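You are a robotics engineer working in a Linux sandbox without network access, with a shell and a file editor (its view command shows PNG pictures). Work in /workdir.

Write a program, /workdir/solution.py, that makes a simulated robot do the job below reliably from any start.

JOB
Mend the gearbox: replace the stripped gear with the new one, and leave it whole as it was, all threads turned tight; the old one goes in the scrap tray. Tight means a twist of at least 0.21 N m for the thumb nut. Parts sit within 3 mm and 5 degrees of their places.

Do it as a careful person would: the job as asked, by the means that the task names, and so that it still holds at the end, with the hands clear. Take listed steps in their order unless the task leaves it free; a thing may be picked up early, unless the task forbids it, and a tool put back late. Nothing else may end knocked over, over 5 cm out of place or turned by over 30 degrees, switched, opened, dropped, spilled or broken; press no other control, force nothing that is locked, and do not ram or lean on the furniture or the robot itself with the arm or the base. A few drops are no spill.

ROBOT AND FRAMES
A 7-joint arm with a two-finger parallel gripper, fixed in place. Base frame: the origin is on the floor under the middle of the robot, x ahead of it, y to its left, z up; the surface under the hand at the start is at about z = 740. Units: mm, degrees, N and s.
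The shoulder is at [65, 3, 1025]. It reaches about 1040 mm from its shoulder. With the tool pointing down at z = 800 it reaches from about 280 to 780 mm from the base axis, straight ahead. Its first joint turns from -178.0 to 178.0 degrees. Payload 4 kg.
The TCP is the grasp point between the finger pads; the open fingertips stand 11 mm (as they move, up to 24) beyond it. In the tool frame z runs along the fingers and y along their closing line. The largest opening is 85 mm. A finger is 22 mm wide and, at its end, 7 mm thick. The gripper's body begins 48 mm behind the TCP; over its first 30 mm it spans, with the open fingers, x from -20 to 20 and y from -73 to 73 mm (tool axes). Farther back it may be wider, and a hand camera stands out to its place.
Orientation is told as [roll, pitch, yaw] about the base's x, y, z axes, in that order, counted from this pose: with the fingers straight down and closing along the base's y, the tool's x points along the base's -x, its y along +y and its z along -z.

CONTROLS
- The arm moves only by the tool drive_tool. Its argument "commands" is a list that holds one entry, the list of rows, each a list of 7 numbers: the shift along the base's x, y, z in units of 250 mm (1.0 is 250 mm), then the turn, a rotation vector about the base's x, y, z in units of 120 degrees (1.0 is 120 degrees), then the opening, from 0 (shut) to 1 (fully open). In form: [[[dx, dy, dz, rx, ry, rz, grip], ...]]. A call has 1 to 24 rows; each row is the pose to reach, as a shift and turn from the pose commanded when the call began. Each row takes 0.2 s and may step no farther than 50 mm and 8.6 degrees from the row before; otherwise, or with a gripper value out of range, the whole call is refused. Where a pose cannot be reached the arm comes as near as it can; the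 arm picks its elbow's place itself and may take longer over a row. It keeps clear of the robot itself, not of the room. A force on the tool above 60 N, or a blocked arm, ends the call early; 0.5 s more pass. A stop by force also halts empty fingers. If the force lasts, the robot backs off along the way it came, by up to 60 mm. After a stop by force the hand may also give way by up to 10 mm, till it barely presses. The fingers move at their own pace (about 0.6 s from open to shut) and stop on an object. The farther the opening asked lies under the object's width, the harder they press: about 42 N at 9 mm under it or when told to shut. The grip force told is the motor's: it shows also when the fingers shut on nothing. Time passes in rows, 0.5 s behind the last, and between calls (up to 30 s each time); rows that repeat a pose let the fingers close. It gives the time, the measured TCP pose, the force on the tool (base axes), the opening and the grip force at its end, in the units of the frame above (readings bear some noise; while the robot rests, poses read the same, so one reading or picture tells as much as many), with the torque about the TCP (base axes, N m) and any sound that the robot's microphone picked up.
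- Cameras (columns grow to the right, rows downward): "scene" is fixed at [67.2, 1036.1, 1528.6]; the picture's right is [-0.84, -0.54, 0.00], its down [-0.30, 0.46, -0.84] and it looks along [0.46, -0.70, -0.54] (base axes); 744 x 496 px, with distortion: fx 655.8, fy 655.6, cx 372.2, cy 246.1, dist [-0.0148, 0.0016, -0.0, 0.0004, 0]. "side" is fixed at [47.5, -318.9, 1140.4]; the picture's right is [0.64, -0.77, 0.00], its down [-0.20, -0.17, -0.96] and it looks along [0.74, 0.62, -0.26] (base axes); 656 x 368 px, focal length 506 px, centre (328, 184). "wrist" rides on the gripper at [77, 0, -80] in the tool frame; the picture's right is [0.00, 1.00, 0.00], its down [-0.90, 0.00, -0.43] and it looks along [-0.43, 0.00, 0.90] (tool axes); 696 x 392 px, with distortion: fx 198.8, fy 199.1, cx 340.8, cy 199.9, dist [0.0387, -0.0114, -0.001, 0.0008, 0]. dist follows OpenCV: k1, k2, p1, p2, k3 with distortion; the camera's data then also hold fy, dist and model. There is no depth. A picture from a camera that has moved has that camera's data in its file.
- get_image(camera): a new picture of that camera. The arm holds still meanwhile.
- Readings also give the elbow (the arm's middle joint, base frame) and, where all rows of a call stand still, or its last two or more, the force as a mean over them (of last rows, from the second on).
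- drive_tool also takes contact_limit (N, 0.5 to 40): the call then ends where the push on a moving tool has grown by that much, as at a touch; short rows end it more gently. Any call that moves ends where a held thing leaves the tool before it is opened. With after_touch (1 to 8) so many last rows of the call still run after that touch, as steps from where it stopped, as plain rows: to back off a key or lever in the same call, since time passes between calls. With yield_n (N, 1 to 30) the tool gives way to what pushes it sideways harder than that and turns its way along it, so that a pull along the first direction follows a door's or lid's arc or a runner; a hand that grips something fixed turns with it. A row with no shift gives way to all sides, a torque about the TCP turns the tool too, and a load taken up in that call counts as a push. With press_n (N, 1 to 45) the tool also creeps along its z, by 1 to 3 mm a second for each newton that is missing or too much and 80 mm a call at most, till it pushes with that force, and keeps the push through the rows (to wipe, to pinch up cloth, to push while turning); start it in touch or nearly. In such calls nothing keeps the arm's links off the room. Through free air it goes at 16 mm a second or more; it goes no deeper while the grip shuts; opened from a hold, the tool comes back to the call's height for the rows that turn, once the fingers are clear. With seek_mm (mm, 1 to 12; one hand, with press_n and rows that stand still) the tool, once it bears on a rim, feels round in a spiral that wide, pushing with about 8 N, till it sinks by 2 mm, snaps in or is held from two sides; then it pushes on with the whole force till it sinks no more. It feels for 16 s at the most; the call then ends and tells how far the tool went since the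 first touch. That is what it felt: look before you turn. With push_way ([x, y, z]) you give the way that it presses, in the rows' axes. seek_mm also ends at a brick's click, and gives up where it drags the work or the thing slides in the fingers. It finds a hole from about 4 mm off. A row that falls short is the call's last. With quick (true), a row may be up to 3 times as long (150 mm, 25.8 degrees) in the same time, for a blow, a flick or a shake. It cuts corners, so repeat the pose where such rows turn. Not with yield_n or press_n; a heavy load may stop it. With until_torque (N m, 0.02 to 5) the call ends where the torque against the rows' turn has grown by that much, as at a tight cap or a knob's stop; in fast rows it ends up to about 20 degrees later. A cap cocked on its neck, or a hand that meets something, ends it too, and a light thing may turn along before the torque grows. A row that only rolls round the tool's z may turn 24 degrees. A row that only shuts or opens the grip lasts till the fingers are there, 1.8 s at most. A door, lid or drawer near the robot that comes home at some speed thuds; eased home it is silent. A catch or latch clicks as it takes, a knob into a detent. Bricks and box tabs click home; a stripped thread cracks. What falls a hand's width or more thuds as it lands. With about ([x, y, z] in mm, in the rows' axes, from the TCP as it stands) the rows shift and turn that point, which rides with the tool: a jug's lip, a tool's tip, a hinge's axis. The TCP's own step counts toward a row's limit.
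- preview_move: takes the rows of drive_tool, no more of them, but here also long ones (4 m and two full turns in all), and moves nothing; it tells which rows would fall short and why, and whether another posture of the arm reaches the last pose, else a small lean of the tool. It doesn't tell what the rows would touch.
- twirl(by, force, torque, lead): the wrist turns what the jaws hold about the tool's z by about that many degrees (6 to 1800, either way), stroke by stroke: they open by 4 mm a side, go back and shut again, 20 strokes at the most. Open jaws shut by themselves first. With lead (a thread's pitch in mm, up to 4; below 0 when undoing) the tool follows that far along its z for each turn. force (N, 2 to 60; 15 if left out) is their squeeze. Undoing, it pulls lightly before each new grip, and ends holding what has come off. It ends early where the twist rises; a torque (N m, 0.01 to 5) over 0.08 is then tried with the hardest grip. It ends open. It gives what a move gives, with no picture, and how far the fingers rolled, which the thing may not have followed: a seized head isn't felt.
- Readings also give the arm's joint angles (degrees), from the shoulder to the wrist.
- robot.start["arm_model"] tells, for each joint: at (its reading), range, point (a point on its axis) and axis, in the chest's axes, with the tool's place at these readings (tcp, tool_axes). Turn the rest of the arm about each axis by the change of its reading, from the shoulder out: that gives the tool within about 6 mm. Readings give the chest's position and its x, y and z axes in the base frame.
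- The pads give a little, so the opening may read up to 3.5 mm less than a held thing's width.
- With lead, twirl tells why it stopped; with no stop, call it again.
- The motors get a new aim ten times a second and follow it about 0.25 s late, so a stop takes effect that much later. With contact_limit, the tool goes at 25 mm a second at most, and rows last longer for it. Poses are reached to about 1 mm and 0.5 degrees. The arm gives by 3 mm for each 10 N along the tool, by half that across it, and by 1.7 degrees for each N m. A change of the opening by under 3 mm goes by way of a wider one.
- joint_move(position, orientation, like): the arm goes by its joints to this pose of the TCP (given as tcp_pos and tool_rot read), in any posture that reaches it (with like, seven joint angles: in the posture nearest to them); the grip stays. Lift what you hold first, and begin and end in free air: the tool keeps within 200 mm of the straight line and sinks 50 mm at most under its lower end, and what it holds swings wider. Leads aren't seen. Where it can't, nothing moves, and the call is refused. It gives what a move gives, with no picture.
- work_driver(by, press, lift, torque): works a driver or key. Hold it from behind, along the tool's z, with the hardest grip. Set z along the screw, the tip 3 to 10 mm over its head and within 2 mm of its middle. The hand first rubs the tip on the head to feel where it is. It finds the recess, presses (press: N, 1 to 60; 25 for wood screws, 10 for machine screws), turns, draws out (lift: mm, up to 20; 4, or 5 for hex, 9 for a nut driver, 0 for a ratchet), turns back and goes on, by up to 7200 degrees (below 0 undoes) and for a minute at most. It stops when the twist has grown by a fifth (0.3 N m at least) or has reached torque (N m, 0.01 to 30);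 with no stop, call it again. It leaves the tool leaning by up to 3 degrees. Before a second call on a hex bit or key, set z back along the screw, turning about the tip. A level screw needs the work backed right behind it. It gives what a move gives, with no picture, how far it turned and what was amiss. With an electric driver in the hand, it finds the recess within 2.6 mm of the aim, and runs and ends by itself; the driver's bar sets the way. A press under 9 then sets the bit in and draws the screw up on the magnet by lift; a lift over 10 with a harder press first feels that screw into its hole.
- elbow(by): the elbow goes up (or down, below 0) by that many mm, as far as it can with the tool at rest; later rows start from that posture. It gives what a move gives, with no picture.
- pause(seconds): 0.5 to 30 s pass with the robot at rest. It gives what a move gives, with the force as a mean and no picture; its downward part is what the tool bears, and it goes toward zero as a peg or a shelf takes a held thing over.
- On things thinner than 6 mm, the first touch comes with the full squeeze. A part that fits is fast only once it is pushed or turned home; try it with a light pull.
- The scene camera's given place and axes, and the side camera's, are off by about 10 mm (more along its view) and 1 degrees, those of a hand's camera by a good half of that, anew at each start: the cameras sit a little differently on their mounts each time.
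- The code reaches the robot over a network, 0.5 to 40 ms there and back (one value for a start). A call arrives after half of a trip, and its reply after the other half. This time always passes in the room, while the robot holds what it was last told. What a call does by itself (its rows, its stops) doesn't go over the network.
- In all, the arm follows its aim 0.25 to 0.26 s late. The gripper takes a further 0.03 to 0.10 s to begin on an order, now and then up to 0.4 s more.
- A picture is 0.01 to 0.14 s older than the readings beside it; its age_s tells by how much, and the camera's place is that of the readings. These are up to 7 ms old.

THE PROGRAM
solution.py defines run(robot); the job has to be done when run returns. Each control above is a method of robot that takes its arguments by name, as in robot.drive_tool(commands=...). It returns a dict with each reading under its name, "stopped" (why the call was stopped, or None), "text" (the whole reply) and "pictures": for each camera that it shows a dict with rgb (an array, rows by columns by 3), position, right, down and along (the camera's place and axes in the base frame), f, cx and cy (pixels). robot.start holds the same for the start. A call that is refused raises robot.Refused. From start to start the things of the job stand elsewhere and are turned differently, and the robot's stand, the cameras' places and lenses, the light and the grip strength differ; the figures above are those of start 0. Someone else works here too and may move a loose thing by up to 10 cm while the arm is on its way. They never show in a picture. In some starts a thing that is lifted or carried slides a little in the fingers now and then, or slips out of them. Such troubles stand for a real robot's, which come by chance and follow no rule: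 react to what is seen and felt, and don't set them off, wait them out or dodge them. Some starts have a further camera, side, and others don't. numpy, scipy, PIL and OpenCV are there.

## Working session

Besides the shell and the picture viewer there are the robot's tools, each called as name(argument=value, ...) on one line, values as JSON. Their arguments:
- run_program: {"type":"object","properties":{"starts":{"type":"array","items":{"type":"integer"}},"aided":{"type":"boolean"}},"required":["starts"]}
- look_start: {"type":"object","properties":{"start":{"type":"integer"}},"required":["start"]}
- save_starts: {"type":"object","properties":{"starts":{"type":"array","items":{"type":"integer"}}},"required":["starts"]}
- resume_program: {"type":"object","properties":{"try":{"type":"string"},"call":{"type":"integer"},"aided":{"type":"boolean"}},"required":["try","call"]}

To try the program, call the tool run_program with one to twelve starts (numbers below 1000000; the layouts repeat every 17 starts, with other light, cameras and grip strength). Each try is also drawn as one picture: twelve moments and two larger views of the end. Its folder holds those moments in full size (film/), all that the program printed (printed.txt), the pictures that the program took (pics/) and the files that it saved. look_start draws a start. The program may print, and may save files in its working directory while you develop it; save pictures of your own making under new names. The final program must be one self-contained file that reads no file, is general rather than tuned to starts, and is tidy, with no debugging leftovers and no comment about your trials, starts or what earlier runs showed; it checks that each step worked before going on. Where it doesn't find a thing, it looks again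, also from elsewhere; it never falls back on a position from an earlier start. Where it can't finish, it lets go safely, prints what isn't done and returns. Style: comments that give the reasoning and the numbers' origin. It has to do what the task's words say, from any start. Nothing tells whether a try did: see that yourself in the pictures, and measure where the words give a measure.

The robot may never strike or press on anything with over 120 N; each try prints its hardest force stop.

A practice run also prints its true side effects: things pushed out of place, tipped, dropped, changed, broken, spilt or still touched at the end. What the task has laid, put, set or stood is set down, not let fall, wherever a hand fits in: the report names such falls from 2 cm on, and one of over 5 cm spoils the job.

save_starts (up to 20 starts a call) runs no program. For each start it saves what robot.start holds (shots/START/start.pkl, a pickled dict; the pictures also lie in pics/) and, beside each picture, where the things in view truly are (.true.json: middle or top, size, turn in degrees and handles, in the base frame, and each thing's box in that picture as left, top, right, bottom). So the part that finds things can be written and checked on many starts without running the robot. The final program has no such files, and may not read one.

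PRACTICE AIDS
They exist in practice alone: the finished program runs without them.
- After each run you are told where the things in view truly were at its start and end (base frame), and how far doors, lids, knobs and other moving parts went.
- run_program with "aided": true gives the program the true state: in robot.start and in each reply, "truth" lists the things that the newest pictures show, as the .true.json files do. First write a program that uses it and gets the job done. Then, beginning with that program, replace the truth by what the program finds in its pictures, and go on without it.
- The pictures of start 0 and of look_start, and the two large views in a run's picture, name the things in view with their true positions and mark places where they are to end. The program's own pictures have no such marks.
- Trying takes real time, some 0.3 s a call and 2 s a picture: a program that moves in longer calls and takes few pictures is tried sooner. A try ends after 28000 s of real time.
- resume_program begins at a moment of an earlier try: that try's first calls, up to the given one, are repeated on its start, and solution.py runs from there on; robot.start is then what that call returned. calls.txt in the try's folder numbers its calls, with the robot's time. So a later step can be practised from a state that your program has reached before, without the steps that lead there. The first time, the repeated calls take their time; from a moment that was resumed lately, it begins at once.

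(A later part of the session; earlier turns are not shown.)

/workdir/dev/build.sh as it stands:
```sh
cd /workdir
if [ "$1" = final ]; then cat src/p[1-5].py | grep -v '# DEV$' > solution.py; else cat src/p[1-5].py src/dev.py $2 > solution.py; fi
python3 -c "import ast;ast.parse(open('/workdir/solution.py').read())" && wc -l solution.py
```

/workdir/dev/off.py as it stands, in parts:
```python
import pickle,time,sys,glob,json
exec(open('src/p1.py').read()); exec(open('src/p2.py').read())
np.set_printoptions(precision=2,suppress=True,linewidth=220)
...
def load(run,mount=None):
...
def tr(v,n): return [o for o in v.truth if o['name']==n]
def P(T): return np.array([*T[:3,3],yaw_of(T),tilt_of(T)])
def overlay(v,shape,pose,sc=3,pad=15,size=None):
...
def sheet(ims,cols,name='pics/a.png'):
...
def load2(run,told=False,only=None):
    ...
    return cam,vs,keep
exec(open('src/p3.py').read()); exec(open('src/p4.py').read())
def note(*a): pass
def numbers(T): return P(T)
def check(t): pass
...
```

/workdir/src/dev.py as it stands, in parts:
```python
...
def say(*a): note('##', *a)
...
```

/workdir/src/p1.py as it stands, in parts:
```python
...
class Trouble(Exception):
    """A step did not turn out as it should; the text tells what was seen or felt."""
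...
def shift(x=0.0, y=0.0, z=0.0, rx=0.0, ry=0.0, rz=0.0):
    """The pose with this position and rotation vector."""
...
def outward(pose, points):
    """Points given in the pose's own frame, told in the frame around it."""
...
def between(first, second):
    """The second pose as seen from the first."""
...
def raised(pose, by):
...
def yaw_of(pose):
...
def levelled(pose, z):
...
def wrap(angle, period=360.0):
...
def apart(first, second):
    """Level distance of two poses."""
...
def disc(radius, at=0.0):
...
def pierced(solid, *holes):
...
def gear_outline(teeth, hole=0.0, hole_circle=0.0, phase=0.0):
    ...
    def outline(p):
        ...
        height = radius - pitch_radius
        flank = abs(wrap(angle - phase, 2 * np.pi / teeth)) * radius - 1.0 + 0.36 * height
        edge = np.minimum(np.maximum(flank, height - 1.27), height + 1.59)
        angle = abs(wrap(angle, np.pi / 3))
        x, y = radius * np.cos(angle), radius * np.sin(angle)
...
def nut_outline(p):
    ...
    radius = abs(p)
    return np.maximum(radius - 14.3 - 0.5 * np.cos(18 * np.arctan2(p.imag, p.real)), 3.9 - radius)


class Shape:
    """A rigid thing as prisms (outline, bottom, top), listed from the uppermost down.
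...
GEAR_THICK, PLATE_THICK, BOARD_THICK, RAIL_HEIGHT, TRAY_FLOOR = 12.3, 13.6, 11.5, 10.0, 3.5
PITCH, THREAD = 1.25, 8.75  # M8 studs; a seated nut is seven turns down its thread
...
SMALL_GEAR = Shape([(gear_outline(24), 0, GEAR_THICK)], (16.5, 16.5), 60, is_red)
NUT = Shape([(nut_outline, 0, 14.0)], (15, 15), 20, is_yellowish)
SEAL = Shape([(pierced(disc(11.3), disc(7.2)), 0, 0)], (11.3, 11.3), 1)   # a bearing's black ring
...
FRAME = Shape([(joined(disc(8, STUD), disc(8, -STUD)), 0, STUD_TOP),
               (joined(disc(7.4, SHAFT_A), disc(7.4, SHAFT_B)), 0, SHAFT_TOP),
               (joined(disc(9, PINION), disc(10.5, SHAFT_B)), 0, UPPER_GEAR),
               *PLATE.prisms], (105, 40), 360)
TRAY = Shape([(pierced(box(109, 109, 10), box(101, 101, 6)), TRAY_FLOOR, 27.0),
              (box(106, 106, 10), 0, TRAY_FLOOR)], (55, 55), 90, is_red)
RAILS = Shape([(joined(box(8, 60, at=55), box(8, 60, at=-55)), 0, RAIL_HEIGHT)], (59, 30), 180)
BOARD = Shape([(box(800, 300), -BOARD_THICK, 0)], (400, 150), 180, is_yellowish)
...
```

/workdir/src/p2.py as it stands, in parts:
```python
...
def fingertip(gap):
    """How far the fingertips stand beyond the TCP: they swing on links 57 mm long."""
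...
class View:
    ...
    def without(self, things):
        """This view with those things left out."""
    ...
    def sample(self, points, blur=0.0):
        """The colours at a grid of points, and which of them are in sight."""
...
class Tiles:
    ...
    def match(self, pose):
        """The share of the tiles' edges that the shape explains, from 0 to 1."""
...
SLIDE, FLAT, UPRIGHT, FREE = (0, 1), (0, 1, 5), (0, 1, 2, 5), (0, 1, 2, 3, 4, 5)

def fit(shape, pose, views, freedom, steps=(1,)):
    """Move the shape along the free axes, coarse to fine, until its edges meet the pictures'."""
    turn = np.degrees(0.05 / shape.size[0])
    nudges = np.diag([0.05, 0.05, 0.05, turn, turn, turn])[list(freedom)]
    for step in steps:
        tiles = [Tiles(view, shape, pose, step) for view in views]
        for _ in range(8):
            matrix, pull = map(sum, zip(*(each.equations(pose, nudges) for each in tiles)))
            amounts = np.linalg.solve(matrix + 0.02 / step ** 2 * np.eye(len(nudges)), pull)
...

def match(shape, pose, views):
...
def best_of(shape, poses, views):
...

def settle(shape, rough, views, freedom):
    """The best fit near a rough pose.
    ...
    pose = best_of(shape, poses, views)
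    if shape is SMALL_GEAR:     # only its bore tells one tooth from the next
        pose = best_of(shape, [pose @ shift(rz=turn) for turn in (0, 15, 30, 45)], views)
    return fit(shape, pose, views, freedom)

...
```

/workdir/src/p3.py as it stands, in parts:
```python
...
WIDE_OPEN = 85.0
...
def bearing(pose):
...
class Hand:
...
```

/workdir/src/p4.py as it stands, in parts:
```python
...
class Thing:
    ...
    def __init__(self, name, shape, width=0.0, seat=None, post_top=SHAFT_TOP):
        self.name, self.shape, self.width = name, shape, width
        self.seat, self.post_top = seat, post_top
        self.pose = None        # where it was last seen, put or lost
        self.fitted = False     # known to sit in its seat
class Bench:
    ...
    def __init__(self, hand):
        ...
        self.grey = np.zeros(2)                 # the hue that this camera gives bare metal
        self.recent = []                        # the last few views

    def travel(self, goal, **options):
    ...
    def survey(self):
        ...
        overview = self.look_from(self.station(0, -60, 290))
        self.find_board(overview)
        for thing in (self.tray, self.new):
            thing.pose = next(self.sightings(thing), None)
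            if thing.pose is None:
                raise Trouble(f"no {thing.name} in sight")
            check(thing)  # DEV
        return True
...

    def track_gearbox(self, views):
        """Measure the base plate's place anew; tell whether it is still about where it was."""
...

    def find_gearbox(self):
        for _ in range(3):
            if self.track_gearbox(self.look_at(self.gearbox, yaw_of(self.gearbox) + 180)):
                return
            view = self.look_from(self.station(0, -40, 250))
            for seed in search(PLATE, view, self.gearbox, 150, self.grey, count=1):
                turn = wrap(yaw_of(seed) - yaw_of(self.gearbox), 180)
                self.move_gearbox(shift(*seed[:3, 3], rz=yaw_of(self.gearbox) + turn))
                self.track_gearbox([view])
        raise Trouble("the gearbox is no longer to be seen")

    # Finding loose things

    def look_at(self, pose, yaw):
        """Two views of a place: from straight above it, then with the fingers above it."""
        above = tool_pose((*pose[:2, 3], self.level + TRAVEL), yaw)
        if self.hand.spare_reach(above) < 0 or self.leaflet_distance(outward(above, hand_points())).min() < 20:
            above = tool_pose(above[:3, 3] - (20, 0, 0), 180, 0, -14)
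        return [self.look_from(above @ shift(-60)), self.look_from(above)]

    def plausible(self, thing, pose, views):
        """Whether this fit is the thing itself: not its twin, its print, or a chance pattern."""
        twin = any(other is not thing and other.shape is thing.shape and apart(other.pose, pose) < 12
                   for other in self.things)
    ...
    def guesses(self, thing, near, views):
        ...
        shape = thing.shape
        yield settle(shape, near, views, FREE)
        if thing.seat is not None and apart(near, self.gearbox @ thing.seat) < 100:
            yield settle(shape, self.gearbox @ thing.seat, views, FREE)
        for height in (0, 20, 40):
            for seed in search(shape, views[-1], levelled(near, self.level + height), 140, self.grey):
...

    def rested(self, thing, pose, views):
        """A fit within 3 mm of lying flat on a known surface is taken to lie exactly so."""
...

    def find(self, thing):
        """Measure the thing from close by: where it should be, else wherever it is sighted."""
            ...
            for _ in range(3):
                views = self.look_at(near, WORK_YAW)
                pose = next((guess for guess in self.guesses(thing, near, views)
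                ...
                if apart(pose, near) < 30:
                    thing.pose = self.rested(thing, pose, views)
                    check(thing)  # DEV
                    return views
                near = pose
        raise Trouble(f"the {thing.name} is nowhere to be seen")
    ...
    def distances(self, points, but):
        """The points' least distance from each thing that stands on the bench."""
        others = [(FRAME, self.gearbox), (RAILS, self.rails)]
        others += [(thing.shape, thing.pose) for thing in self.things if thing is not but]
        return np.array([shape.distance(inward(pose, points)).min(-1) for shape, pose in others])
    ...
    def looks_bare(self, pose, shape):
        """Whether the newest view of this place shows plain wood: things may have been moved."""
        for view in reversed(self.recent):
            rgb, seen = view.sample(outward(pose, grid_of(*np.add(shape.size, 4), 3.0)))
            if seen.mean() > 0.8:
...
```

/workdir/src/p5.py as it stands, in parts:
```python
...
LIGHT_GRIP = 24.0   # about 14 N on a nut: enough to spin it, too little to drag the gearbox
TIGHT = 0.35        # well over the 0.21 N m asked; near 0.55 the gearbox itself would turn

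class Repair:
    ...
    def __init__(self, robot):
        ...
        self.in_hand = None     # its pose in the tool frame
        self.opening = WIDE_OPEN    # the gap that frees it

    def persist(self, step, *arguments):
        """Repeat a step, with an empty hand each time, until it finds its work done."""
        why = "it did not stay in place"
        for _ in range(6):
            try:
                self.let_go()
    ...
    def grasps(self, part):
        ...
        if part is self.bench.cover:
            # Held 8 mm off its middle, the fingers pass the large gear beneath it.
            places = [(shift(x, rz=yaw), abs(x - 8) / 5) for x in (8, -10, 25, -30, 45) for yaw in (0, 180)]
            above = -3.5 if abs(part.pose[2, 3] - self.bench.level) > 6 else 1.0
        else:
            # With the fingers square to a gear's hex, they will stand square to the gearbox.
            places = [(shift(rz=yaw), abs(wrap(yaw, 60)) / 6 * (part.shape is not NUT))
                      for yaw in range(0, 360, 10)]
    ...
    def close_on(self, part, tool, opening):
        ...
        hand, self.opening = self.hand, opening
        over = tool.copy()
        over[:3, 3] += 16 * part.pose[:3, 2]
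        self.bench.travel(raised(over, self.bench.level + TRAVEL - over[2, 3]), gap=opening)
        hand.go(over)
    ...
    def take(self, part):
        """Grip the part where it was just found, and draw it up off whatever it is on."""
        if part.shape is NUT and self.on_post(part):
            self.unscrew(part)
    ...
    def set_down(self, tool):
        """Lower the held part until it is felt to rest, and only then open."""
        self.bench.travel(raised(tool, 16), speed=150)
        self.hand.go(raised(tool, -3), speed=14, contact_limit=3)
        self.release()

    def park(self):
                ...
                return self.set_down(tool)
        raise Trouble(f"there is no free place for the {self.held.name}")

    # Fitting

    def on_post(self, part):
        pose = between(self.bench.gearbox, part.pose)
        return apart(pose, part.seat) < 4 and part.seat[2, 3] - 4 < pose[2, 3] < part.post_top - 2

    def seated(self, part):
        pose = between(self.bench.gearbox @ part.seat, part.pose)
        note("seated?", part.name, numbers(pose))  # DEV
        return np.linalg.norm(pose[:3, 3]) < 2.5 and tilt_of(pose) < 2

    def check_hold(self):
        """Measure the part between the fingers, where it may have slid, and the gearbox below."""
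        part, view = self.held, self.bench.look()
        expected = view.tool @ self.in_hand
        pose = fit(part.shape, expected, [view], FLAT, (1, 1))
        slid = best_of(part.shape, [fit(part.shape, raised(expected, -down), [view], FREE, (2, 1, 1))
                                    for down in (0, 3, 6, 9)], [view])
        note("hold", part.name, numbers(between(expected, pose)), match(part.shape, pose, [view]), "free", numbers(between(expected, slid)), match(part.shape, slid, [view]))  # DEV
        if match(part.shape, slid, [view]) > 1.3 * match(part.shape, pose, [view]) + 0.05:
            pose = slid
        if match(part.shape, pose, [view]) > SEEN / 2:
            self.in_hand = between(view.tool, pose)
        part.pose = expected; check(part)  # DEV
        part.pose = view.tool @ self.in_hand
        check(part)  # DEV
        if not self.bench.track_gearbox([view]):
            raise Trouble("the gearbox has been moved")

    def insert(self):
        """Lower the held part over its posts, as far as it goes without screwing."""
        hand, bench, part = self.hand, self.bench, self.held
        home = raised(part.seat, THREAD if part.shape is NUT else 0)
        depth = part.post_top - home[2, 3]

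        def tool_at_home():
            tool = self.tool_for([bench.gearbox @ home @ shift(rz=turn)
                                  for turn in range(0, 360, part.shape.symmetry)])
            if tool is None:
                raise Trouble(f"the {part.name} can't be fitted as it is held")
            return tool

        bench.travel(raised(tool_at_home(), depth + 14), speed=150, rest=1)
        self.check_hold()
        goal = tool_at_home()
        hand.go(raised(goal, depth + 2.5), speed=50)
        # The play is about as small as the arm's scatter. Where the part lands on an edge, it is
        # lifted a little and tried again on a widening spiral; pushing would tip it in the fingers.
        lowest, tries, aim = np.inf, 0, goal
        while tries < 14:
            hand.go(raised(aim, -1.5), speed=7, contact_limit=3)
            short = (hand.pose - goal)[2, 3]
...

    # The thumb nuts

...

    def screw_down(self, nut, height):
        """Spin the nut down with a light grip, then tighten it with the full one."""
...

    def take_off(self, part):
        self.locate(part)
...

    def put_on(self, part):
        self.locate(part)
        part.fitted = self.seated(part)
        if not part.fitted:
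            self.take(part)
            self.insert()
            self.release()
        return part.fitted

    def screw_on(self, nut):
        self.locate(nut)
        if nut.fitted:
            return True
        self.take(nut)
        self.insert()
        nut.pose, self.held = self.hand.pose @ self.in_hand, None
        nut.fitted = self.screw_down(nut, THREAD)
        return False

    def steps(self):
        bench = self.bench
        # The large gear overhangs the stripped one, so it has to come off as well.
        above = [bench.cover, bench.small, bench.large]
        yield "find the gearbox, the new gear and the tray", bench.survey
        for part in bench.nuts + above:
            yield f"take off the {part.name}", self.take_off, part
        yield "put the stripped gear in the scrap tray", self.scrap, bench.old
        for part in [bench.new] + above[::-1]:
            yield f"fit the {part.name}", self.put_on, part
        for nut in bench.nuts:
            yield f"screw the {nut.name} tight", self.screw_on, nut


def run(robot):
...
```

```bash
cd /workdir; cat > dev/t16.py <<'E'
exec(open('dev/off.py').read())
import re
name=sys.argv[1]
cases=[]
for s in (1,7,10,14):
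    L={}
    for l in open(f'runs/008_start{s}/notes.txt'):
        m=re.match(r'(\d+) \d+ FOUND '+name+r' gear \[(.*?)\].*tilt (\d+)',l)
        if m and int(m[1])>50 and int(m[1]) not in L: L[int(m[1])]=np.array(m[2].split(),float)
    L={n:p for n,p in L.items() if (p[2]<755 or p[2]>800) and (s,n)!=(10,290)}
    cam,vs,keep=load2(f'008_start{s}',only=[k for n in L for k in (n-2,n)])
    for n,p in L.items(): cases.append([[vs[n-2],vs[n]] if p[2]<800 else [vs[n]],shift(*p[:3],rz=p[3])])
teeth,hole,hc,phase={'small':(24,0,0,0),'new':(36,3.1,14.2,0),'large':(42,3.7,16.3,np.pi/42)}[name]
def mk(tip,root,half,slope,af,H,dh,dc):
    pr=teeth*1.27/2
    def outline(p):
        radius, angle = abs(p), np.arctan2(p.imag, p.real)
        height = radius - pr
        flank = abs(wrap(angle - phase, 2 * np.pi / teeth)) * radius - half + slope * height
        edge = np.minimum(np.maximum(flank, height - tip), height + root)
        angle = abs(wrap(angle, np.pi / 3))
        x, y = radius * np.cos(angle), radius * np.sin(angle)
        edge = np.maximum(edge, af - 0.866 * x - 0.5 * y)
        return np.maximum(edge, hole+dh - np.sqrt((x - hc-dc) ** 2 + y ** 2)) if hole else edge
    return Shape([(outline,0,H)],(pr+1.3,pr+1.3),60)
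def ev(par,show=False):
    out=[]
    for c in cases:
        S=mk(*par); p=fit(S,c[1],c[0],FLAT,(1,)); out.append(match(S,p,c[0]))
        if show:
            if name=='small': p=fit(S,best_of(S,[p@shift(rz=t) for t in (0,15,30,45)],c[0]),c[0],FLAT)
            c[1]=p; q=fit(S,p,c[0],UPRIGHT,(1,1)); o=tr(c[0][-1],name+' gear')[0]
            print(np.array([match(S,p,[v]) for v in c[0]]),p[:2,3]-o['centre'][:2],'yaw %.1f'%wrap(yaw_of(p)-o['yaw'],60),'free',(P(q)-P(p))[:3], np.array([[match(S,p@shift(rz=t),[v]) for t in (15,30,45)] for v in c[0]]).ravel() if name=='small' else '')
    return np.mean(out)
par=np.array([1.27,1.59,1,.36,6.35,12.3,0,0]); ev(par,True)
for it in range(2):
    for k,d in enumerate((.15,.15,.1,.08,.12,.4,.1,.1)[:8 if hole else 6]):
        c=[(ev(par+np.eye(8)[k]*d*j),j) for j in (-2,-1,0,1,2)]; par=par+np.eye(8)[k]*d*max(c)[1]
        if it: print(k,np.round([x[0] for x in c],3).tolist(),par)
ev(par,True)
sheet([overlay(v,mk(*par),c[1],size=300) for c in cases[:7] for v in c[0]],4,f'pics/{name}.png')
E
python3 dev/t16.py small > /tmp/a & python3 dev/t16.py new > /tmp/b; wait; cat /tmp/a; tail -18 /tmp/b
```

```text
[0.51 0.62] [0.14 0.41] yaw 0.5 free [0.05 0.1  0.58] [0.51 0.43 0.5  0.59 0.55 0.61]
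[0.52 0.64] [0.2  0.43] yaw 0.6 free [-0.   -0.03 -0.12] [0.48 0.41 0.49 0.59 0.54 0.6 ]
[0.35] [-0.25  0.48] yaw -0.3 free [ 0.03 -0.88 -1.11] [0.32 0.33 0.33]
[0.43 0.57] [-0.43  0.47] yaw 0.6 free [-0.01 -0.31 -1.11] [0.34 0.3  0.34 0.46 0.53 0.53]
[0.32 0.57] [-0.47  0.45] yaw 0.5 free [-0.01 -0.27 -1.31] [0.29 0.21 0.31 0.47 0.53 0.51]
[0.31] [0.18 0.1 ] yaw -29.7 free [-0.02 -0.97 -1.39] [0.26 0.31 0.3 ]
[0.52 0.66] [-0.17 -0.28] yaw 0.2 free [ 0.02 -0.05 -0.29] [0.5  0.44 0.49 0.6  0.54 0.62]
[0.52 0.67] [-0.4 -0.3] yaw 0.4 free [-0.   -0.06 -0.24] [0.49 0.43 0.49 0.62 0.59 0.63]
[0.34] [-0.05 -0.33] yaw -0.4 free [0.   0.06 0.09] [0.29 0.29 0.28]
[0.46 0.62] [0.01 0.4 ] yaw -0.2 free [-0.   -0.16 -0.55] [0.43 0.36 0.46 0.57 0.51 0.61]
[0.49 0.65] [-0.21  0.34] yaw -0.1 free [-0.   -0.18 -0.78] [0.48 0.42 0.46 0.64 0.55 0.64]
[0.34] [-0.06  0.02] yaw 0.2 free [-0.03 -0.69 -0.85] [0.3  0.3  0.32]
0 [0.53, 0.532, 0.529, 0.521, 0.511] [ 0.82  1.29  1.    0.52  6.35 11.5   0.    0.  ]
1 [0.542, 0.538, 0.532, 0.528, 0.524] [ 0.82  0.99  1.    0.52  6.35 11.5   0.    0.  ]
2 [0.54, 0.541, 0.542, 0.543, 0.542] [ 0.82  0.99  1.1   0.52  6.35 11.5   0.    0.  ]
3 [0.54, 0.543, 0.543, 0.544, 0.538] [ 0.82  0.99  1.1   0.6   6.35 11.5   0.    0.  ]
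4 [0.532, 0.538, 0.544, 0.545, 0.541] [ 0.82  0.99  1.1   0.6   6.47 11.5   0.    0.  ]
5 [0.532, 0.541, 0.545, 0.539, 0.537] [ 0.82  0.99  1.1   0.6   6.47 11.5   0.    0.  ]
[0.61 0.7 ] [0.15 0.26] yaw 0.4 free [-0.    0.21  0.92] [0.6  0.52 0.61 0.65 0.63 0.67]
[0.6  0.71] [0.17 0.34] yaw 0.4 free [0.   0.09 0.44] [0.57 0.51 0.58 0.66 0.64 0.67]
[0.35] [-0.26  0.12] yaw -15.2 free [-0.02 -0.21 -0.26] [0.38 0.35 0.31]
[0.55 0.67] [-0.39  0.41] yaw 0.5 free [-0.01 -0.12 -0.37] [0.49 0.4  0.5  0.6  0.65 0.63]
[0.52 0.69] [-0.43  0.36] yaw 0.5 free [ 0.02 -0.1  -0.31] [0.46 0.36 0.49 0.62 0.63 0.62]
[0.4] [ 0.37 -0.18] yaw -0.2 free [-0.04 -0.24 -0.47] [0.38 0.36 0.38]
[0.61 0.71] [-0.2  -0.41] yaw 0.1 free [-0.    0.06  0.29] [0.59 0.54 0.58 0.65 0.64 0.66]
[0.59 0.7 ] [-0.4  -0.39] yaw 0.2 free [0.   0.03 0.11] [0.55 0.51 0.56 0.66 0.64 0.67]
[0.35] [-0.06 -0.62] yaw -0.4 free [-0.01  0.85  1.13] [0.29 0.28 0.3 ]
[0.57 0.69] [-0.   0.3] yaw -0.3 free [-0.01 -0.07 -0.2 ] [0.54 0.46 0.52 0.66 0.61 0.67]
[0.57 0.71] [-0.2   0.27] yaw -0.4 free [0.01 0.04 0.19] [0.58 0.51 0.55 0.68 0.62 0.7 ]
[0.33] [-0.08 -0.24] yaw 0.3 free [-0.01 -0.37 -0.46] [0.33 0.31 0.34]
[0.44] [-0.6  -0.27] yaw 0.0 free [-0.   -0.05 -0.06] 
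0 [0.572, 0.573, 0.571, 0.567, 0.561] [ 0.82  1.29  0.8   0.52  6.35 12.3   0.    0.  ]
1 [0.57, 0.574, 0.573, 0.57, 0.565] [ 0.82  1.14  0.8   0.52  6.35 12.3   0.    0.  ]
2 [0.565, 0.572, 0.574, 0.574, 0.573] [ 0.82  1.14  0.8   0.52  6.35 12.3   0.    0.  ]
3 [0.569, 0.572, 0.574, 0.573, 0.573] [ 0.82  1.14  0.8   0.52  6.35 12.3   0.    0.  ]
4 [0.57, 0.573, 0.574, 0.572, 0.565] [ 0.82  1.14  0.8   0.52  6.35 12.3   0.    0.  ]
5 [0.573, 0.57, 0.574, 0.566, 0.557] [ 0.82  1.14  0.8   0.52  6.35 12.3   0.    0.  ]
6 [0.569, 0.573, 0.574, 0.57, 0.564] [ 0.82  1.14  0.8   0.52  6.35 12.3   0.    0.  ]
7 [0.572, 0.574, 0.574, 0.566, 0.562] [ 0.82  1.14  0.8   0.52  6.35 12.3   0.   -0.1 ]
[0.83 0.73] [0.04 0.14] yaw -0.1 free [ 0.05 -0.01 -0.71] 
[0.27] [0.51 0.49] yaw 0.3 free [0.01 0.39 0.81] 
[0.68 0.59] [-0.13  0.22] yaw 0.6 free [-0.01  0.03  0.2 ] 
[0.58] [-0.22  0.44] yaw 0.2 free [0.01 0.23 0.32] 
[0.62 0.6 ] [-0.08  0.03] yaw -0.1 free [ 0.   -0.   -0.05] 
[0.57 0.54] [0.33 0.32] yaw 0.2 free [-0.01  0.05  0.35] 
[0.65 0.63] [0.23 0.23] yaw -0.3 free [ 0.    0.   -0.03] 
[0.68 0.63] [ 0.16 -0.03] yaw 0.2 free [-0.02  0.02  0.18] 
[0.45] [-0.59 -0.28] yaw 0.1 free [0.01 0.46 0.51] 
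```

View /workdir/pics/small.png

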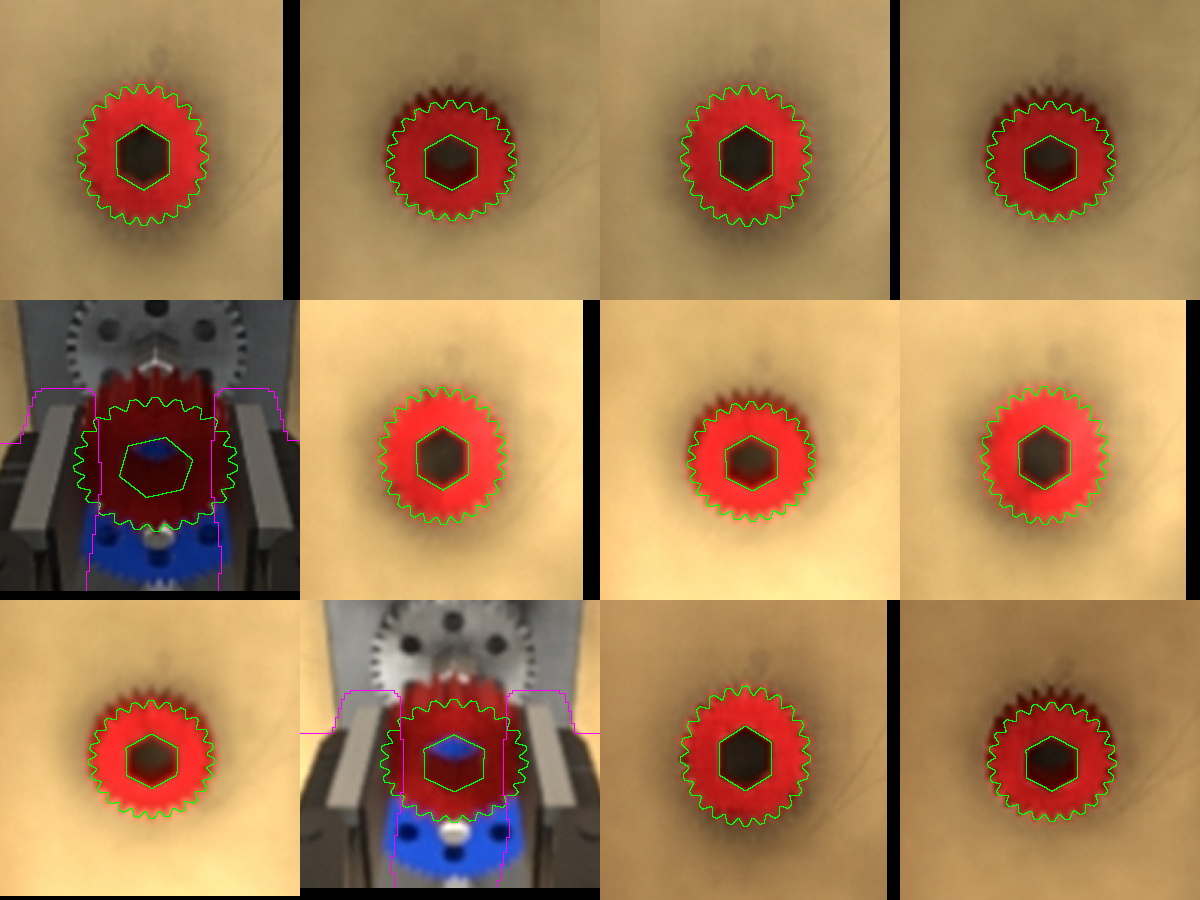

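```bash
cd /workdir; python3 - <<'E'
import re
s=open('src/p1.py').read()
s=s.replace('''        flank = abs(wrap(angle - phase, 2 * np.pi / teeth)) * radius - 1.0 + 0.36 * height
        edge = np.minimum(np.maximum(flank, height - 1.27), height + 1.59)
''','''        # The teeth as the camera shows them: their thin tips and roots are lost in its blur.
        flank = abs(wrap(angle - phase, 2 * np.pi / teeth)) * radius - 0.9 + 0.52 * height
        edge = np.minimum(np.maximum(flank, height - 0.85), height + 1.15)
''')
s=s.replace("radius - 14.3 - 0.5 * np.cos(18 * np.arctan2(p.imag, p.real)), 3.9 - radius)","radius - 14.5 - 0.4 * np.cos(18 * np.arctan2(p.imag, p.real)), 3.8 - radius)")
s=s.replace("NUT = Shape([(nut_outline, 0, 14.0)], (15, 15), 20, is_yellowish)","""NUT = Shape([(nut_outline, 4.1, 13.8)], (15, 15), 20, is_yellowish)     # its hub is hidden beneath
UPTURNED_NUT = Shape([(pierced(disc(8), disc(3.8)), 9.7, 13.8), (nut_outline, 0, 9.7)],
                     (15, 15), 20, is_yellowish)""")
open('src/p1.py','w').write(s)
E
cat > dev/t17.py <<'E'
exec(open('dev/off.py').read())
import re
for s in (1,7,10,14):
    L={}
    for l in open(f'runs/008_start{s}/notes.txt'):
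        m=re.match(r'(\d+) \d+ FOUND small gear \[(.*?)\].*tilt (\d+)',l)
        if m and int(m[1]) not in L: L[int(m[1])]=np.array(m[2].split(),float)
    cam,vs,keep=load2(f'008_start{s}',only=[k for n in L for k in (n-2,n)])
    for n,p in L.items():
        V=[vs[n-2],vs[n]] if p[2]<800 else [vs[n]]
        pose=fit(SMALL_GEAR,shift(*p[:3],rz=p[3]),V,FLAT); o=tr(V[-1],'small gear')[0]
        ring=np.exp(1j*np.radians(np.arange(0,360,5)))[None]; out=[]
        for v in V:
            rgb,seen=v.sample(outward(pose,np.dstack([6.85*ring.real,6.85*ring.imag,np.full(ring.shape,GEAR_THICK)])))
            c=-(rgb[...,0]*ring**6).mean(); out+=[abs(c),wrap(yaw_of(pose)+np.angle(c,deg=True)/6-o['yaw'],60)]
        print(s,n,p[2],np.array(out))
E
python3 dev/t17.py
```

```text
1 212 751.65 [10.31  0.19  5.16  1.05]
1 311 751.65 [10.56 -0.38  6.09  0.63]
1 317 817.65 [1.59 1.06]
1 325 781.85 [ 9.38 -1.44  2.72  4.05]
7 212 751.51 [ 8.37 -0.32  5.75  0.3 ]
7 306 751.51 [ 7.98 -0.35  5.83 -0.32]
7 312 819.41 [1.72 2.79]
7 322 781.71 [ 8.81 -0.4   3.58  0.68]
10 212 751.87 [10.45  1.44  7.05  0.74]
10 326 751.87 [13.19 -0.88  8.52 -0.33]
10 332 819.67 [2.62 1.23]
10 340 782.07 [11.37  0.35  5.41  2.13]
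14 212 752.14 [ 7.97 -0.52  4.47 -0.33]
14 318 752.14 [ 8.51 -1.31  4.73 -2.13]
14 324 820.95 [ 3.26 -1.14]
14 332 782.34 [ 7.34 -2.38  3.65  2.7 ]
```

```bash
cd /workdir; python3 - <<'E'
import json,glob,collections
c=collections.Counter()
for f in glob.glob('shots/*/pics/*scene*.true.json'):
    d=json.load(open(f)); d=d if isinstance(d,list) else d.get('things',d)
    for o in d: c[o['name']]+=1
print(c)
E
grep -h "left the tool" runs/00*/notes.txt runs/00*/printed.txt 2>/dev/null | grep drive | cut -c1-260; awk '$1>=240 && $1<=243' runs/008_start1/notes.txt | cut -c1-200;  awk '$1>=219 && $1<=222' runs/008_start10/notes.txt | cut -c1-200
```

```text
Counter({'thumb nut': 40, 'scrap tray': 25, 'new gear': 20, 'large gear': 20, 'gearbox cover': 20, 'stripped gear': 20, 'small gear': 17, 'gearbox base': 10, 'gearbox kit board': 10, 'gear spacer': 2})
242 416 drive 8 {'contact_limit': 8} [689.8  26.6 831.8 270.3  -0.    0.1] miss [-0.42  0.52 -0.27  0.08 -0.   -0.12] F [-0.4  0.4  0.8] Tz 0.00 gap 0.00 stopped in row 8: the held thing left the tool; the commanded pose is 
221 373 drive 6 {'contact_limit': 8} [639.6 -15.4 829.9 270.   -0.   -0.1] miss [ 0.02 -0.18  0.63 -0.1  -0.    0.11] F [-0.2  0.   0.4] Tz 0.01 gap 0.00 stopped in row 6: the held thing left the tool; the commanded pose is 
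36 drive_tool {} t 105.7 [545.6, 114.4, 865.4] [0.2, -0.4, -89.0] F [0.4, 0.6, -0.1] T [0.01, 0.02, 0.01] gap 24.3 0.1 stopped in row 6: the held thing left the tool; the commanded pose is now the measured one j7 41.6 ['stopped in row 6: the held thing left th
138 drive_tool {} t 269.3 [640.9, 26.1, 856.2] [-0.2, 0.1, -89.7] F [0.4, 0.4, -0.9] T [-0.02, -0.01, 0.0] gap 0.0 28.0 stopped in row 1: the held thing left the tool; the commanded pose is now the measured one j7 64.9 ['stopped in row 1: the held thing left t
139 drive_tool {} t 270.0 [639.9, 28.6, 856.1] [-0.2, 0.3, -89.5] F [0.0, 1.9, 0.1] T [-0.19, -0.05, 0.01] gap 0.0 28.2 stopped in row 1: the held thing left the tool; the commanded pose is now the measured one j7 64.9 ['stopped in row 1: the held thing left t
240 413 drive 4 {'contact_limit': 5} [689.3  27.7 793.2 270.3  -0.    0.2] miss [ 0.76  0.03  0.79  0.2  -0.   -0.14] F [-0.8 -0.2 -0.1] Tz 0.01 gap 58.80 
241 414 drive 1 {} [689.5  27.4 793.8 270.3  -0.    0.1] miss [ 0.4   0.23  0.13  0.08 -0.   -0.12] F [0.02 0.11 0.19] Tz 0.00 gap 44.60 
242 416 drive 8 {'contact_limit': 8} [689.8  26.6 831.8 270.3  -0.    0.1] miss [-0.42  0.52 -0.27  0.08 -0.   -0.12] F [-0.4  0.4  0.8] Tz 0.00 gap 0.00 stopped in row 8: the held thing left the tool
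242 416 ##   trouble: stopped in row 8: the held thing left the tool; the commanded pose is now the measured one
243 418 drive 5 {} [689.8  26.6 831.7 270.3  -0.    0.1] miss [ 0.   0.   0.1 -0.  -0.  -0. ] F [0.11 0.01 0.08] Tz 0.00 gap 0.00 
219 369 drive 4 {'contact_limit': 5} [639.3 -15.1 804.9 270.    0.    0. ] miss [ 0.33 -0.52  0.36 -0.    0.    0.12] F [ 1.1 -0.1 -0.4] Tz -0.02 gap 66.40 
220 370 drive 1 {} [639.4 -15.2 805.1 270.    0.    0. ] miss [ 0.2  -0.38  0.13 -0.    0.    0.11] F [-0.01 -0.08 -0.08] Tz 0.00 gap 51.80 
221 373 drive 6 {'contact_limit': 8} [639.6 -15.4 829.9 270.   -0.   -0.1] miss [ 0.02 -0.18  0.63 -0.1  -0.    0.11] F [-0.2  0.   0.4] Tz 0.01 gap 0.00 stopped in row 6: the held thing left the tool
221 373 ##   trouble: stopped in row 6: the held thing left the tool; the commanded pose is now the measured one
222 374 drive 5 {} [639.5 -15.3 829.8 270.   -0.   -0.1] miss [ 0.1 -0.1  0.1  0.   0.  -0. ] F [ 0.06  0.1  -0.02] Tz -0.01 gap 0.00 
```

```bash
cd /workdir; python3 - <<'E'
import json,glob,collections
for f in sorted(glob.glob('shots/*/pics/*scene*.true.json')):
    d=json.load(open(f)); d=d if isinstance(d,list) else d.get('things',d)
    t=[o for o in d if o['name']=='scrap tray']
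    if len(t)!=1: print(f,t)
E
```

```text
shots/13/pics/000_scene.true.json [{'name': 'scrap tray', 'top': [695.0, 125.0, 755.0], 'size': [96.0, 96.0], 'yaw': -90.0}, {'name': 'scrap tray', 'centre': [695.0, 125.0, 765.0], 'size': [110.0, 110.0, 28.0], 'yaw': -90.0, 'tilt': 0, 'foot_top_z': [751.0, 779.0], 'box': [285, 216, 378, 282]}]
shots/15/pics/000_scene.true.json [{'name': 'scrap tray', 'top': [695.0, 25.0, 755.0], 'size': [96.0, 96.0], 'yaw': -90.0}, {'name': 'scrap tray', 'centre': [695.0, 25.0, 765.0], 'size': [110.0, 110.0, 28.0], 'yaw': -90.0, 'tilt': 0, 'foot_top_z': [751.0, 779.0], 'box': [213, 176, 287, 250]}]
shots/16/pics/000_scene.true.json [{'name': 'scrap tray', 'top': [695.0, 225.0, 755.0], 'size': [96.0, 96.0], 'yaw': -90.0}, {'name': 'scrap tray', 'centre': [695.0, 225.0, 765.0], 'size': [110.0, 110.0, 28.0], 'yaw': -90.0, 'tilt': 0, 'foot_top_z': [751.0, 779.0], 'box': [277, 211, 375, 288]}]
shots/2/pics/000_scene.true.json [{'name': 'scrap tray', 'top': [695.0, 125.0, 755.0], 'size': [96.0, 96.0], 'yaw': -90.0}, {'name': 'scrap tray', 'centre': [695.0, 125.0, 765.0], 'size': [110.0, 110.0, 28.0], 'yaw': -90.0, 'tilt': 0, 'foot_top_z': [751.0, 779.0], 'box': [326, 190, 405, 253]}]
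shots/5/pics/000_scene.true.json [{'name': 'scrap tray', 'top': [695.0, 175.0, 755.0], 'size': [96.0, 96.0], 'yaw': -90.0}, {'name': 'scrap tray', 'centre': [695.0, 175.0, 765.0], 'size': [110.0, 110.0, 28.0], 'yaw': -90.0, 'tilt': 0, 'foot_top_z': [751.0, 779.0], 'box': [138, 305, 258, 368]}]
```

```bash
cd /workdir; python3 - <<'E'
def sub(f,pairs):
    s=open(f).read()
    for a,b in pairs:
        assert s.count(a)==1,(f,a)
        s=s.replace(a,b)
    open(f,'w').write(s)
def cut(f,a,b,new):
    s=open(f).read(); i=s.index(a); j=s.index(b,i); open(f,'w').write(s[:i]+new+s[j:])
sub('src/p2.py',[
('''def fit(shape, pose, views, freedom, steps=(1,)):
    """Move the shape along the free axes, coarse to fine, until its edges meet the pictures'."""
    turn = np.degrees(0.05 / shape.size[0])
    nudges = np.diag([0.05, 0.05, 0.05, turn, turn, turn])[list(freedom)]
''','''def fit(shape, pose, views, freedom, steps=(1,), axes=np.eye(3)):
    """Move the shape, coarse to fine, until its edges meet the pictures'.

    freedom picks from the shifts along the axes (0 to 2) and the turns about them (3 to 5).
    """
    nudges = np.kron(np.diag([0.05, np.degrees(0.05 / shape.size[0])]), axes)[list(freedom)]
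'''),
('''    if shape is SMALL_GEAR:     # only its bore tells one tooth from the next
        pose = best_of(shape, [pose @ shift(rz=turn) for turn in (0, 15, 30, 45)], views)
''','''    if shape is SMALL_GEAR:     # it has no holes, so only its bore tells one tooth from the next
        pose = pose @ shift(rz=15 * round(bore_turn(pose, views) / 15))
'''),
('''def settle(''','''def bore_turn(pose, views):
    """How far a gear's hex is turned from this pose: its corners darken a ring that cuts them."""
    ring = np.exp(1j * np.radians([np.arange(0, 360, 5)]))
    points = outward(pose, np.dstack([6.85 * ring.real, 6.85 * ring.imag, GEAR_THICK * abs(ring)]))
    red = sum(view.sample(points)[0][..., 0] for view in views)
    return np.angle(-(red * ring ** 6).sum(), deg=True) / 6


def settle('''),
])
sub('src/p4.py',[
('''        self.seat, self.post_top = seat, post_top
''','''        self.sides = [NUT, UPTURNED_NUT] if shape is NUT else [shape]
        self.seat, self.post_top = seat, post_top
'''),
('''        self.recent = []                        # the last few views
''','''        self.bias = np.eye(4)                   # corrects what shade does to the plate's edges
        self.recent = []                        # the last few views
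        self.blocked = []                       # places where something unseen was felt
'''),
('''        self.find_board(overview)
''','''        self.find_board(overview)
        calibrated, self.bias = self.gearbox, np.eye(4)
        self.find_gearbox()
        if apart(self.gearbox, calibrated) < 1.5:
            self.bias = between(self.gearbox, calibrated)
'''),
("other.shape is thing.shape and apart","other.name == thing.name and apart"),
('''        yield settle(shape, near, views, FREE)
        if thing.seat is not None and apart(near, self.gearbox @ thing.seat) < 100:
            yield settle(shape, self.gearbox @ thing.seat, views, FREE)
''','''        expected = [near]
        if thing.seat is not None and apart(near, self.gearbox @ thing.seat) < 100:
            expected.append(self.gearbox @ thing.seat)
        yield from sorted((settle(shape, pose, views, FREE) for pose in expected),
                          key=lambda pose: -match(shape, pose, views))
'''),
('''                    thing.pose = self.rested(thing, pose, views)
                    check(thing)  # DEV
                    return views
''','''                    thing.shape, thing.pose = self.rested(thing, pose, views)
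                    check(thing)  # DEV
                    return
'''),
("self.look_at(near, WORK_YAW)","self.look_at(near)"),
("def look_at(self, pose, yaw):","def look_at(self, pose):"),
("self.level + TRAVEL), yaw)\n        if self.hand.spare","self.level + TRAVEL), WORK_YAW)\n        if self.hand.spare"),
('''        others = [(FRAME, self.gearbox), (RAILS, self.rails)]
''','''        others = [(FRAME, self.gearbox), (RAILS, self.rails)]
'''),
('''        for view in reversed(self.recent):
''','''        if any(apart(pose, place) < 60 for place in self.blocked):
            return False
        for view in reversed(self.recent):
'''),
])
cut('src/p4.py','    def track_gearbox','    # Finding loose things','''    def find_gearbox(self):
        """Measure the base plate's place anew, always with the same two views and an empty hand."""
        for _ in range(3):
            views = self.look_at(self.gearbox)
            seeds = search(PLATE, views[0], self.gearbox, 130, self.grey, count=1)
            known = [thing for thing in self.things if thing.pose is not None]
            views = [view.without(known) for view in views]
            pose = settle(PLATE, self.gearbox, views, FLAT)
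            for other in (settle(PLATE, seed, views, FLAT) for seed in seeds):
                if match(PLATE, other, views) > 1.3 * match(PLATE, pose, views):
                    pose = shift(*other[:3, 3], rz=yaw_of(pose) + wrap(yaw_of(other) - yaw_of(pose), 180))
            note("plate", numbers(pose), "moved", numbers(between(self.gearbox, pose @ self.bias)), match(PLATE, pose, views))  # DEV
            if match(PLATE, pose, views) > SEEN:
                stayed = apart(pose, self.gearbox) < 5
                self.move_gearbox(pose @ self.bias)
                if stayed:
                    return
        raise Trouble("the gearbox is no longer to be seen")

''')
cut('src/p4.py','    def rested','    def find(self','''    def floor_under(self, thing, pose):
        """The height above the board at which the thing would lie flat in this place."""
        if thing.seat is not None and apart(pose, self.gearbox @ thing.seat) < 6:
            return thing.seat[2, 3]
        floors = [(PLATE, self.gearbox, PLATE_THICK), (BOARD, self.board, 0.0)]
        if thing is self.cover:
            floors.insert(0, (RAILS, self.rails, RAIL_HEIGHT))
        elif thing is not self.tray:
            floors.insert(0, (TRAY, self.tray.pose, TRAY_FLOOR))
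        return next((height for shape, place, height in floors
                     if all(abs(between(place, pose)[:2, 3]) < shape.size)), -BOARD_THICK)

    def rested(self, thing, pose, views):
        """The thing's upper side and final pose. A free fit is unsure of height and tilt, so it
        has to be clearly better than a level one, and that better than one lying on the floor."""
        floor = self.level + self.floor_under(thing, pose)
        choices = [(0.85, FREE, pose), (0.92, UPRIGHT, levelled(pose, pose[2, 3])),
                   (1.0, FLAT, levelled(pose, floor))]
        fits = [(weight, side, fit(side, start, views, freedom, (1, 1)))
                for side in thing.sides for weight, freedom, start in choices]
        note("  rested", np.array([match(side, each, views) for _, side, each in fits]))  # DEV
        return max(fits, key=lambda each: each[0] * match(*each[1:], views))[1:]

''')

sub('src/p5.py',[
("TIGHT = 0.35        # well over the 0.21 N m asked; near 0.55 the gearbox itself would turn",
 "TIGHT = 0.31        # 0.21 N m and three times the sensor's noise; at 0.55 the gearbox would turn"),
("        self.opening = WIDE_OPEN    # the gap that frees it\n","        self.opening = WIDE_OPEN    # the gap that frees it\n        self.tight = set()      # the nuts that were felt to be tight\n"),
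("for _ in range(6):\n            try:","for _ in range(8):\n            try:"),
('''            # Held 8 mm off its middle, the fingers pass the large gear beneath it.
            places = [(shift(x, rz=yaw), abs(x - 8) / 5) for x in (8, -10, 25, -30, 45) for yaw in (0, 180)]
''','''            # Held 11 mm off its middle, the fingers pass the large gear beneath it.
            places = [(shift(x, rz=yaw), abs(x - 11)) for x in (11, -10, 25, -30, 45) for yaw in (0, 180)]
'''),
("(part.shape is not NUT))","(part not in self.bench.nuts))"),
('''        over = tool.copy()
        over[:3, 3] += 16 * part.pose[:3, 2]
''','''        over = raised(tool, 16) @ shift(y=-16 * tool[2, 1])     # in the plane of the pads
'''),
("        if part.shape is NUT and self.on_post(part):","        self.tight.discard(part)\n        if part in self.bench.nuts and self.on_post(part):"),
('''        self.bench.travel(raised(tool, 16), speed=150)
        self.hand.go(raised(tool, -3), speed=14, contact_limit=3)
        self.release()
''','''        self.bench.travel(raised(tool, 30), speed=150)      # no loose thing is as high
        self.hand.go(raised(tool, -6), speed=14, contact_limit=3)
        if (self.hand.pose - tool)[2, 3] > 10:              # more than a part can have slid
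            self.bench.blocked.append(tool @ self.in_hand)
            raise Trouble(f"something lies where the {self.held.name} was to go")
        self.release()
'''),
('''        raise Trouble(f"there is no free place for the {self.held.name}")
''','''        raise Trouble(f"there is no free place for the {self.held.name}")

    def turn_over(self, nut):
        """Right a nut that fell on its head: two quarter turns, with a new grip while it stands
        on its rim. Each turn runs from a lean of -20, with the camera low, to 70, with the wrist low."""
        self.take(nut)
        for place in self.bench.free_places(nut):
            first = self.tool_for([place @ shift(rz=turn) for turn in range(0, 360, 15)])
            # The height of the wheel's middle, and where the pads' tips are from there.
            tools = [shift(*place[:3, 3], rz=bearing(place)) @ tool_pose((0, 0, height), 180, 0, -lean)
                     @ shift(aside, 0, beyond - fingertip(nut.width))
                     for lean, height, aside, beyond in ((-20, 4.9, -2, 0.5), (70, 14.9, -2, 0.5),
                                                         (-20, 14.9, 5, 4), (70, 9.0, 5, 4))]
            points = np.concatenate([outward(tool, hand_points(50)) for tool in tools])
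            if (first is not None and self.bench.distances(points, nut).min() > 20
                    and all(self.bench.awkwardness(tool, nut, 50) < np.inf for tool in tools)):
                break
        else:
            raise Trouble("there is no room to turn the thumb nut over")
        self.set_down(first)
        for grip, turned in (tools[:2], tools[2:]):
            self.close_on(nut, grip, 50)
            self.held = nut
            self.set_down(turned)
        nut.shape, nut.pose = NUT, place
'''),
])
cut('src/p5.py','    def check_hold','    # The thumb nuts','''    def check_hold(self):
        """Measure the part between the pads. It may have slid in their plane, but one view tells
        depth and tilt poorly, so each is freed only where that clearly fits better."""
        part, view = self.held, self.bench.look()
        across, up = self.in_hand[1, :3], (0, 0, 1)
        axes, expected = np.array([np.cross(across, up), across, up]), view.tool @ self.in_hand
        needed = SEEN / 2
        for freedom, sinks in (((0, 5), [0]), ((0, 2, 5), [0, 3, 6, 9]), ((0, 2, 4, 5), [0, 3, 6, 9])):
            pose = best_of(part.shape, [fit(part.shape, raised(expected, -sink), [view], freedom, steps, axes)
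                                        for sink in sinks for steps in ((1, 1), (2, 1, 1))], [view])
            score = match(part.shape, pose, [view])
            note("hold", part.name, numbers(between(expected, pose)), score, score > needed)  # DEV
            if score > needed:
                self.in_hand, needed = between(view.tool, pose), 1.1 * score + 0.03
        part.pose = expected; check(part)  # DEV
        part.pose = view.tool @ self.in_hand; check(part)  # DEV

    def insert(self):
        """Lower the held part over its posts, until it is felt to rest on its seat or thread."""
        hand, bench, part = self.hand, self.bench, self.held
        home = raised(part.seat, THREAD if part in bench.nuts else 0)
        depth = part.post_top - home[2, 3]

        def tool_at_home():
            tool = self.tool_for([bench.gearbox @ home @ shift(rz=turn)
                                  for turn in range(0, 360, part.shape.symmetry)])
            if tool is None:
                raise Trouble(f"the {part.name} can't be fitted as it is held")
            return tool

        bench.travel(raised(tool_at_home(), depth + 17), speed=150, rest=1)
        self.check_hold()
        goal = aim = tool_at_home()
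        hand.go(raised(goal, depth + 3), speed=25)
        # The play is about as small as the arm's scatter. Where the part lands on an edge, it is
        # lifted a little and tried again on a widening spiral; pushing would tip it in the fingers.
        lowest, tries = np.inf, 0
        while tries < 14:
            hand.go(raised(aim, -5), speed=7, contact_limit=3)
            short, push = (hand.pose - goal)[2, 3], hand.force[:2]
            note("insert", part.name, "short %.1f" % short, tries)  # DEV
            if short < 2:
                return
            say("   peck", part.name, "short %.1f" % short, tries, push)  # DEV
            if short < lowest - 2:
                lowest, tries, goal = short, 0, aim
            if np.linalg.norm(push) > 2:    # it rubs on a post, which pushes it the way to go
                goal = shift(*0.6 * push / np.linalg.norm(push)) @ goal
            radius, angle = 0.5 * np.sqrt(tries), 2.4 * tries
            turn = np.degrees(0.7 / part.shape.size[0]) * (0, 1, -1)[tries % 3]
            aim = shift(radius * np.cos(angle), radius * np.sin(angle)) @ goal
            aim = aim @ self.in_hand @ shift(rz=turn) @ np.linalg.inv(self.in_hand)
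            hand.go(raised(hand.aim, 1.5), raised(aim, short + 1.5))
            tries += 1
        raise Trouble(f"the {part.name} stops {short:.0f} mm short of its seat")

''')
cut('src/p5.py','    def screw_down','    def take_off','''    def screw_down(self, nut):
        """Spin the nut down with a light grip until it is stiff, then tighten it."""
        hand, height, lead = self.hand, self.nut_height(nut), PITCH * STROKE / 360
        for _ in range(20):
            self.regrip_nut(nut, max(height, 0), STROKE / 2, LIGHT_GRIP)
            hand.go(raised(hand.aim, -lead))    # about 3 N down, which starts the thread
            stiff = hand.roll(-STROKE, until_torque=0.14)
            height -= lead
            nut.pose = raised(self.bench.gearbox @ nut.seat, max(height, 0))
            if (stiff or height < -2 * lead) and self.tighten(nut, max(height, 0)):
                say("   tight at height %.1f" % height)  # DEV
                return
        raise Trouble("the thumb nut does not get tight")

    def tighten(self, nut, height):
        """Turn on in small steps with the full grip, until the twist reads tight twice running."""
        self.regrip_nut(nut, height, 40, 0)
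        before = 0.0
        for _ in range(40):
            self.hand.roll(-2)
            if min(before, self.hand.twist) >= TIGHT:
                return True
            before = self.hand.twist
        return False

    # The steps

    def locate(self, part):
        """Measure the part, and first the gearbox if it lies there: any touch may have shifted it."""
        if apart(part.pose, self.bench.gearbox @ part.seat) < 15:
            self.bench.find_gearbox()
        if not part.fitted:
            self.bench.find(part)

''')
cut('src/p5.py','    def put_on','    def steps','''    def put_on(self, part):
        self.bench.find_gearbox()
        self.bench.find(part)
        part.fitted = self.seated(part)
        if not part.fitted:
            self.take(part)
            self.insert()
            self.release()
        return part.fitted

    def screw_on(self, nut):
        self.bench.find_gearbox()
        self.bench.find(nut)
        nut.fitted = nut in self.tight and self.seated(nut)
        if nut.fitted:
            return True
        if nut.shape is UPTURNED_NUT:
            self.turn_over(nut)
            return False
        self.take(nut)
        self.insert()
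        nut.pose, self.held = self.hand.pose @ self.in_hand, None
        self.screw_down(nut)
        self.tight.add(nut)
        return False

    def withdraw(self):
        self.hand.go(self.hand.drawn_in(raised(self.hand.aim, 100)))
        return True

''')
sub('src/p5.py',[('''tight", self.screw_on, nut
''','''tight", self.screw_on, nut
        yield "take the hand away", self.withdraw
''')])
E
cat > dev/ed.py <<'E'
def sub(f,pairs):
    s=open(f).read()
    for a,b in pairs:
        assert s.count(a)==1,(f,a,s.count(a))
        s=s.replace(a,b)
    open(f,'w').write(s)
def cut(f,a,b,new):
    s=open(f).read(); i=s.index(a); j=s.index(b,i) if b else len(s); open(f,'w').write(s[:i]+new+s[j:])
E
sh dev/build.sh dev; grep -h "T \[" runs/005_start2/*.txt runs/004_start2/*.txt | awk -F'T \\[' '{split($2,a,"]"); split(a[1],b,","); if (b[3]>0.25||b[3]<-0.25) print substr($0,1,170)}' | head -20
```

```text
1414 solution.py
120 gearbox cover 3 0 0 short 11.6 t 427.4 [642.5, -81.9, 824.6] [-0.5, 0.0, -90.5] F [-3.2, 0.6, -0.1] T [-0.03, 0.03, -0.29] gap 36.0 35.2 j7 75.9 [] STOP
226 drive_tool t 588.1 [638.6, -6.3, 826.9] [-0.2, 0.0, -88.8] F [-2.89, -2.75, 1.21] T [-0.05, -0.18, 0.43] gap 27.9 34.9 j7 80.6 [] 
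227 drive_tool t 589.4 [638.4, -6.2, 826.9] [-0.3, 0.1, -94.7] F [-3.26, -3.41, 1.21] T [-0.13, -0.05, 0.56] gap 27.9 35.5 j7 75.7 [] 
228 drive_tool t 590.7 [638.6, -4.8, 826.9] [-0.2, -0.2, -100.7] F [-3.94, -2.44, 1.22] T [-0.08, -0.03, 0.45] gap 28.6 34.7 j7 70.3 [] 
229 drive_tool t 592.0 [638.7, -3.6, 826.8] [-0.2, 0.2, -107.0] F [-2.98, -0.51, 0.59] T [0.04, 0.12, 0.27] gap 29.6 34.8 j7 65.1 [] 
```

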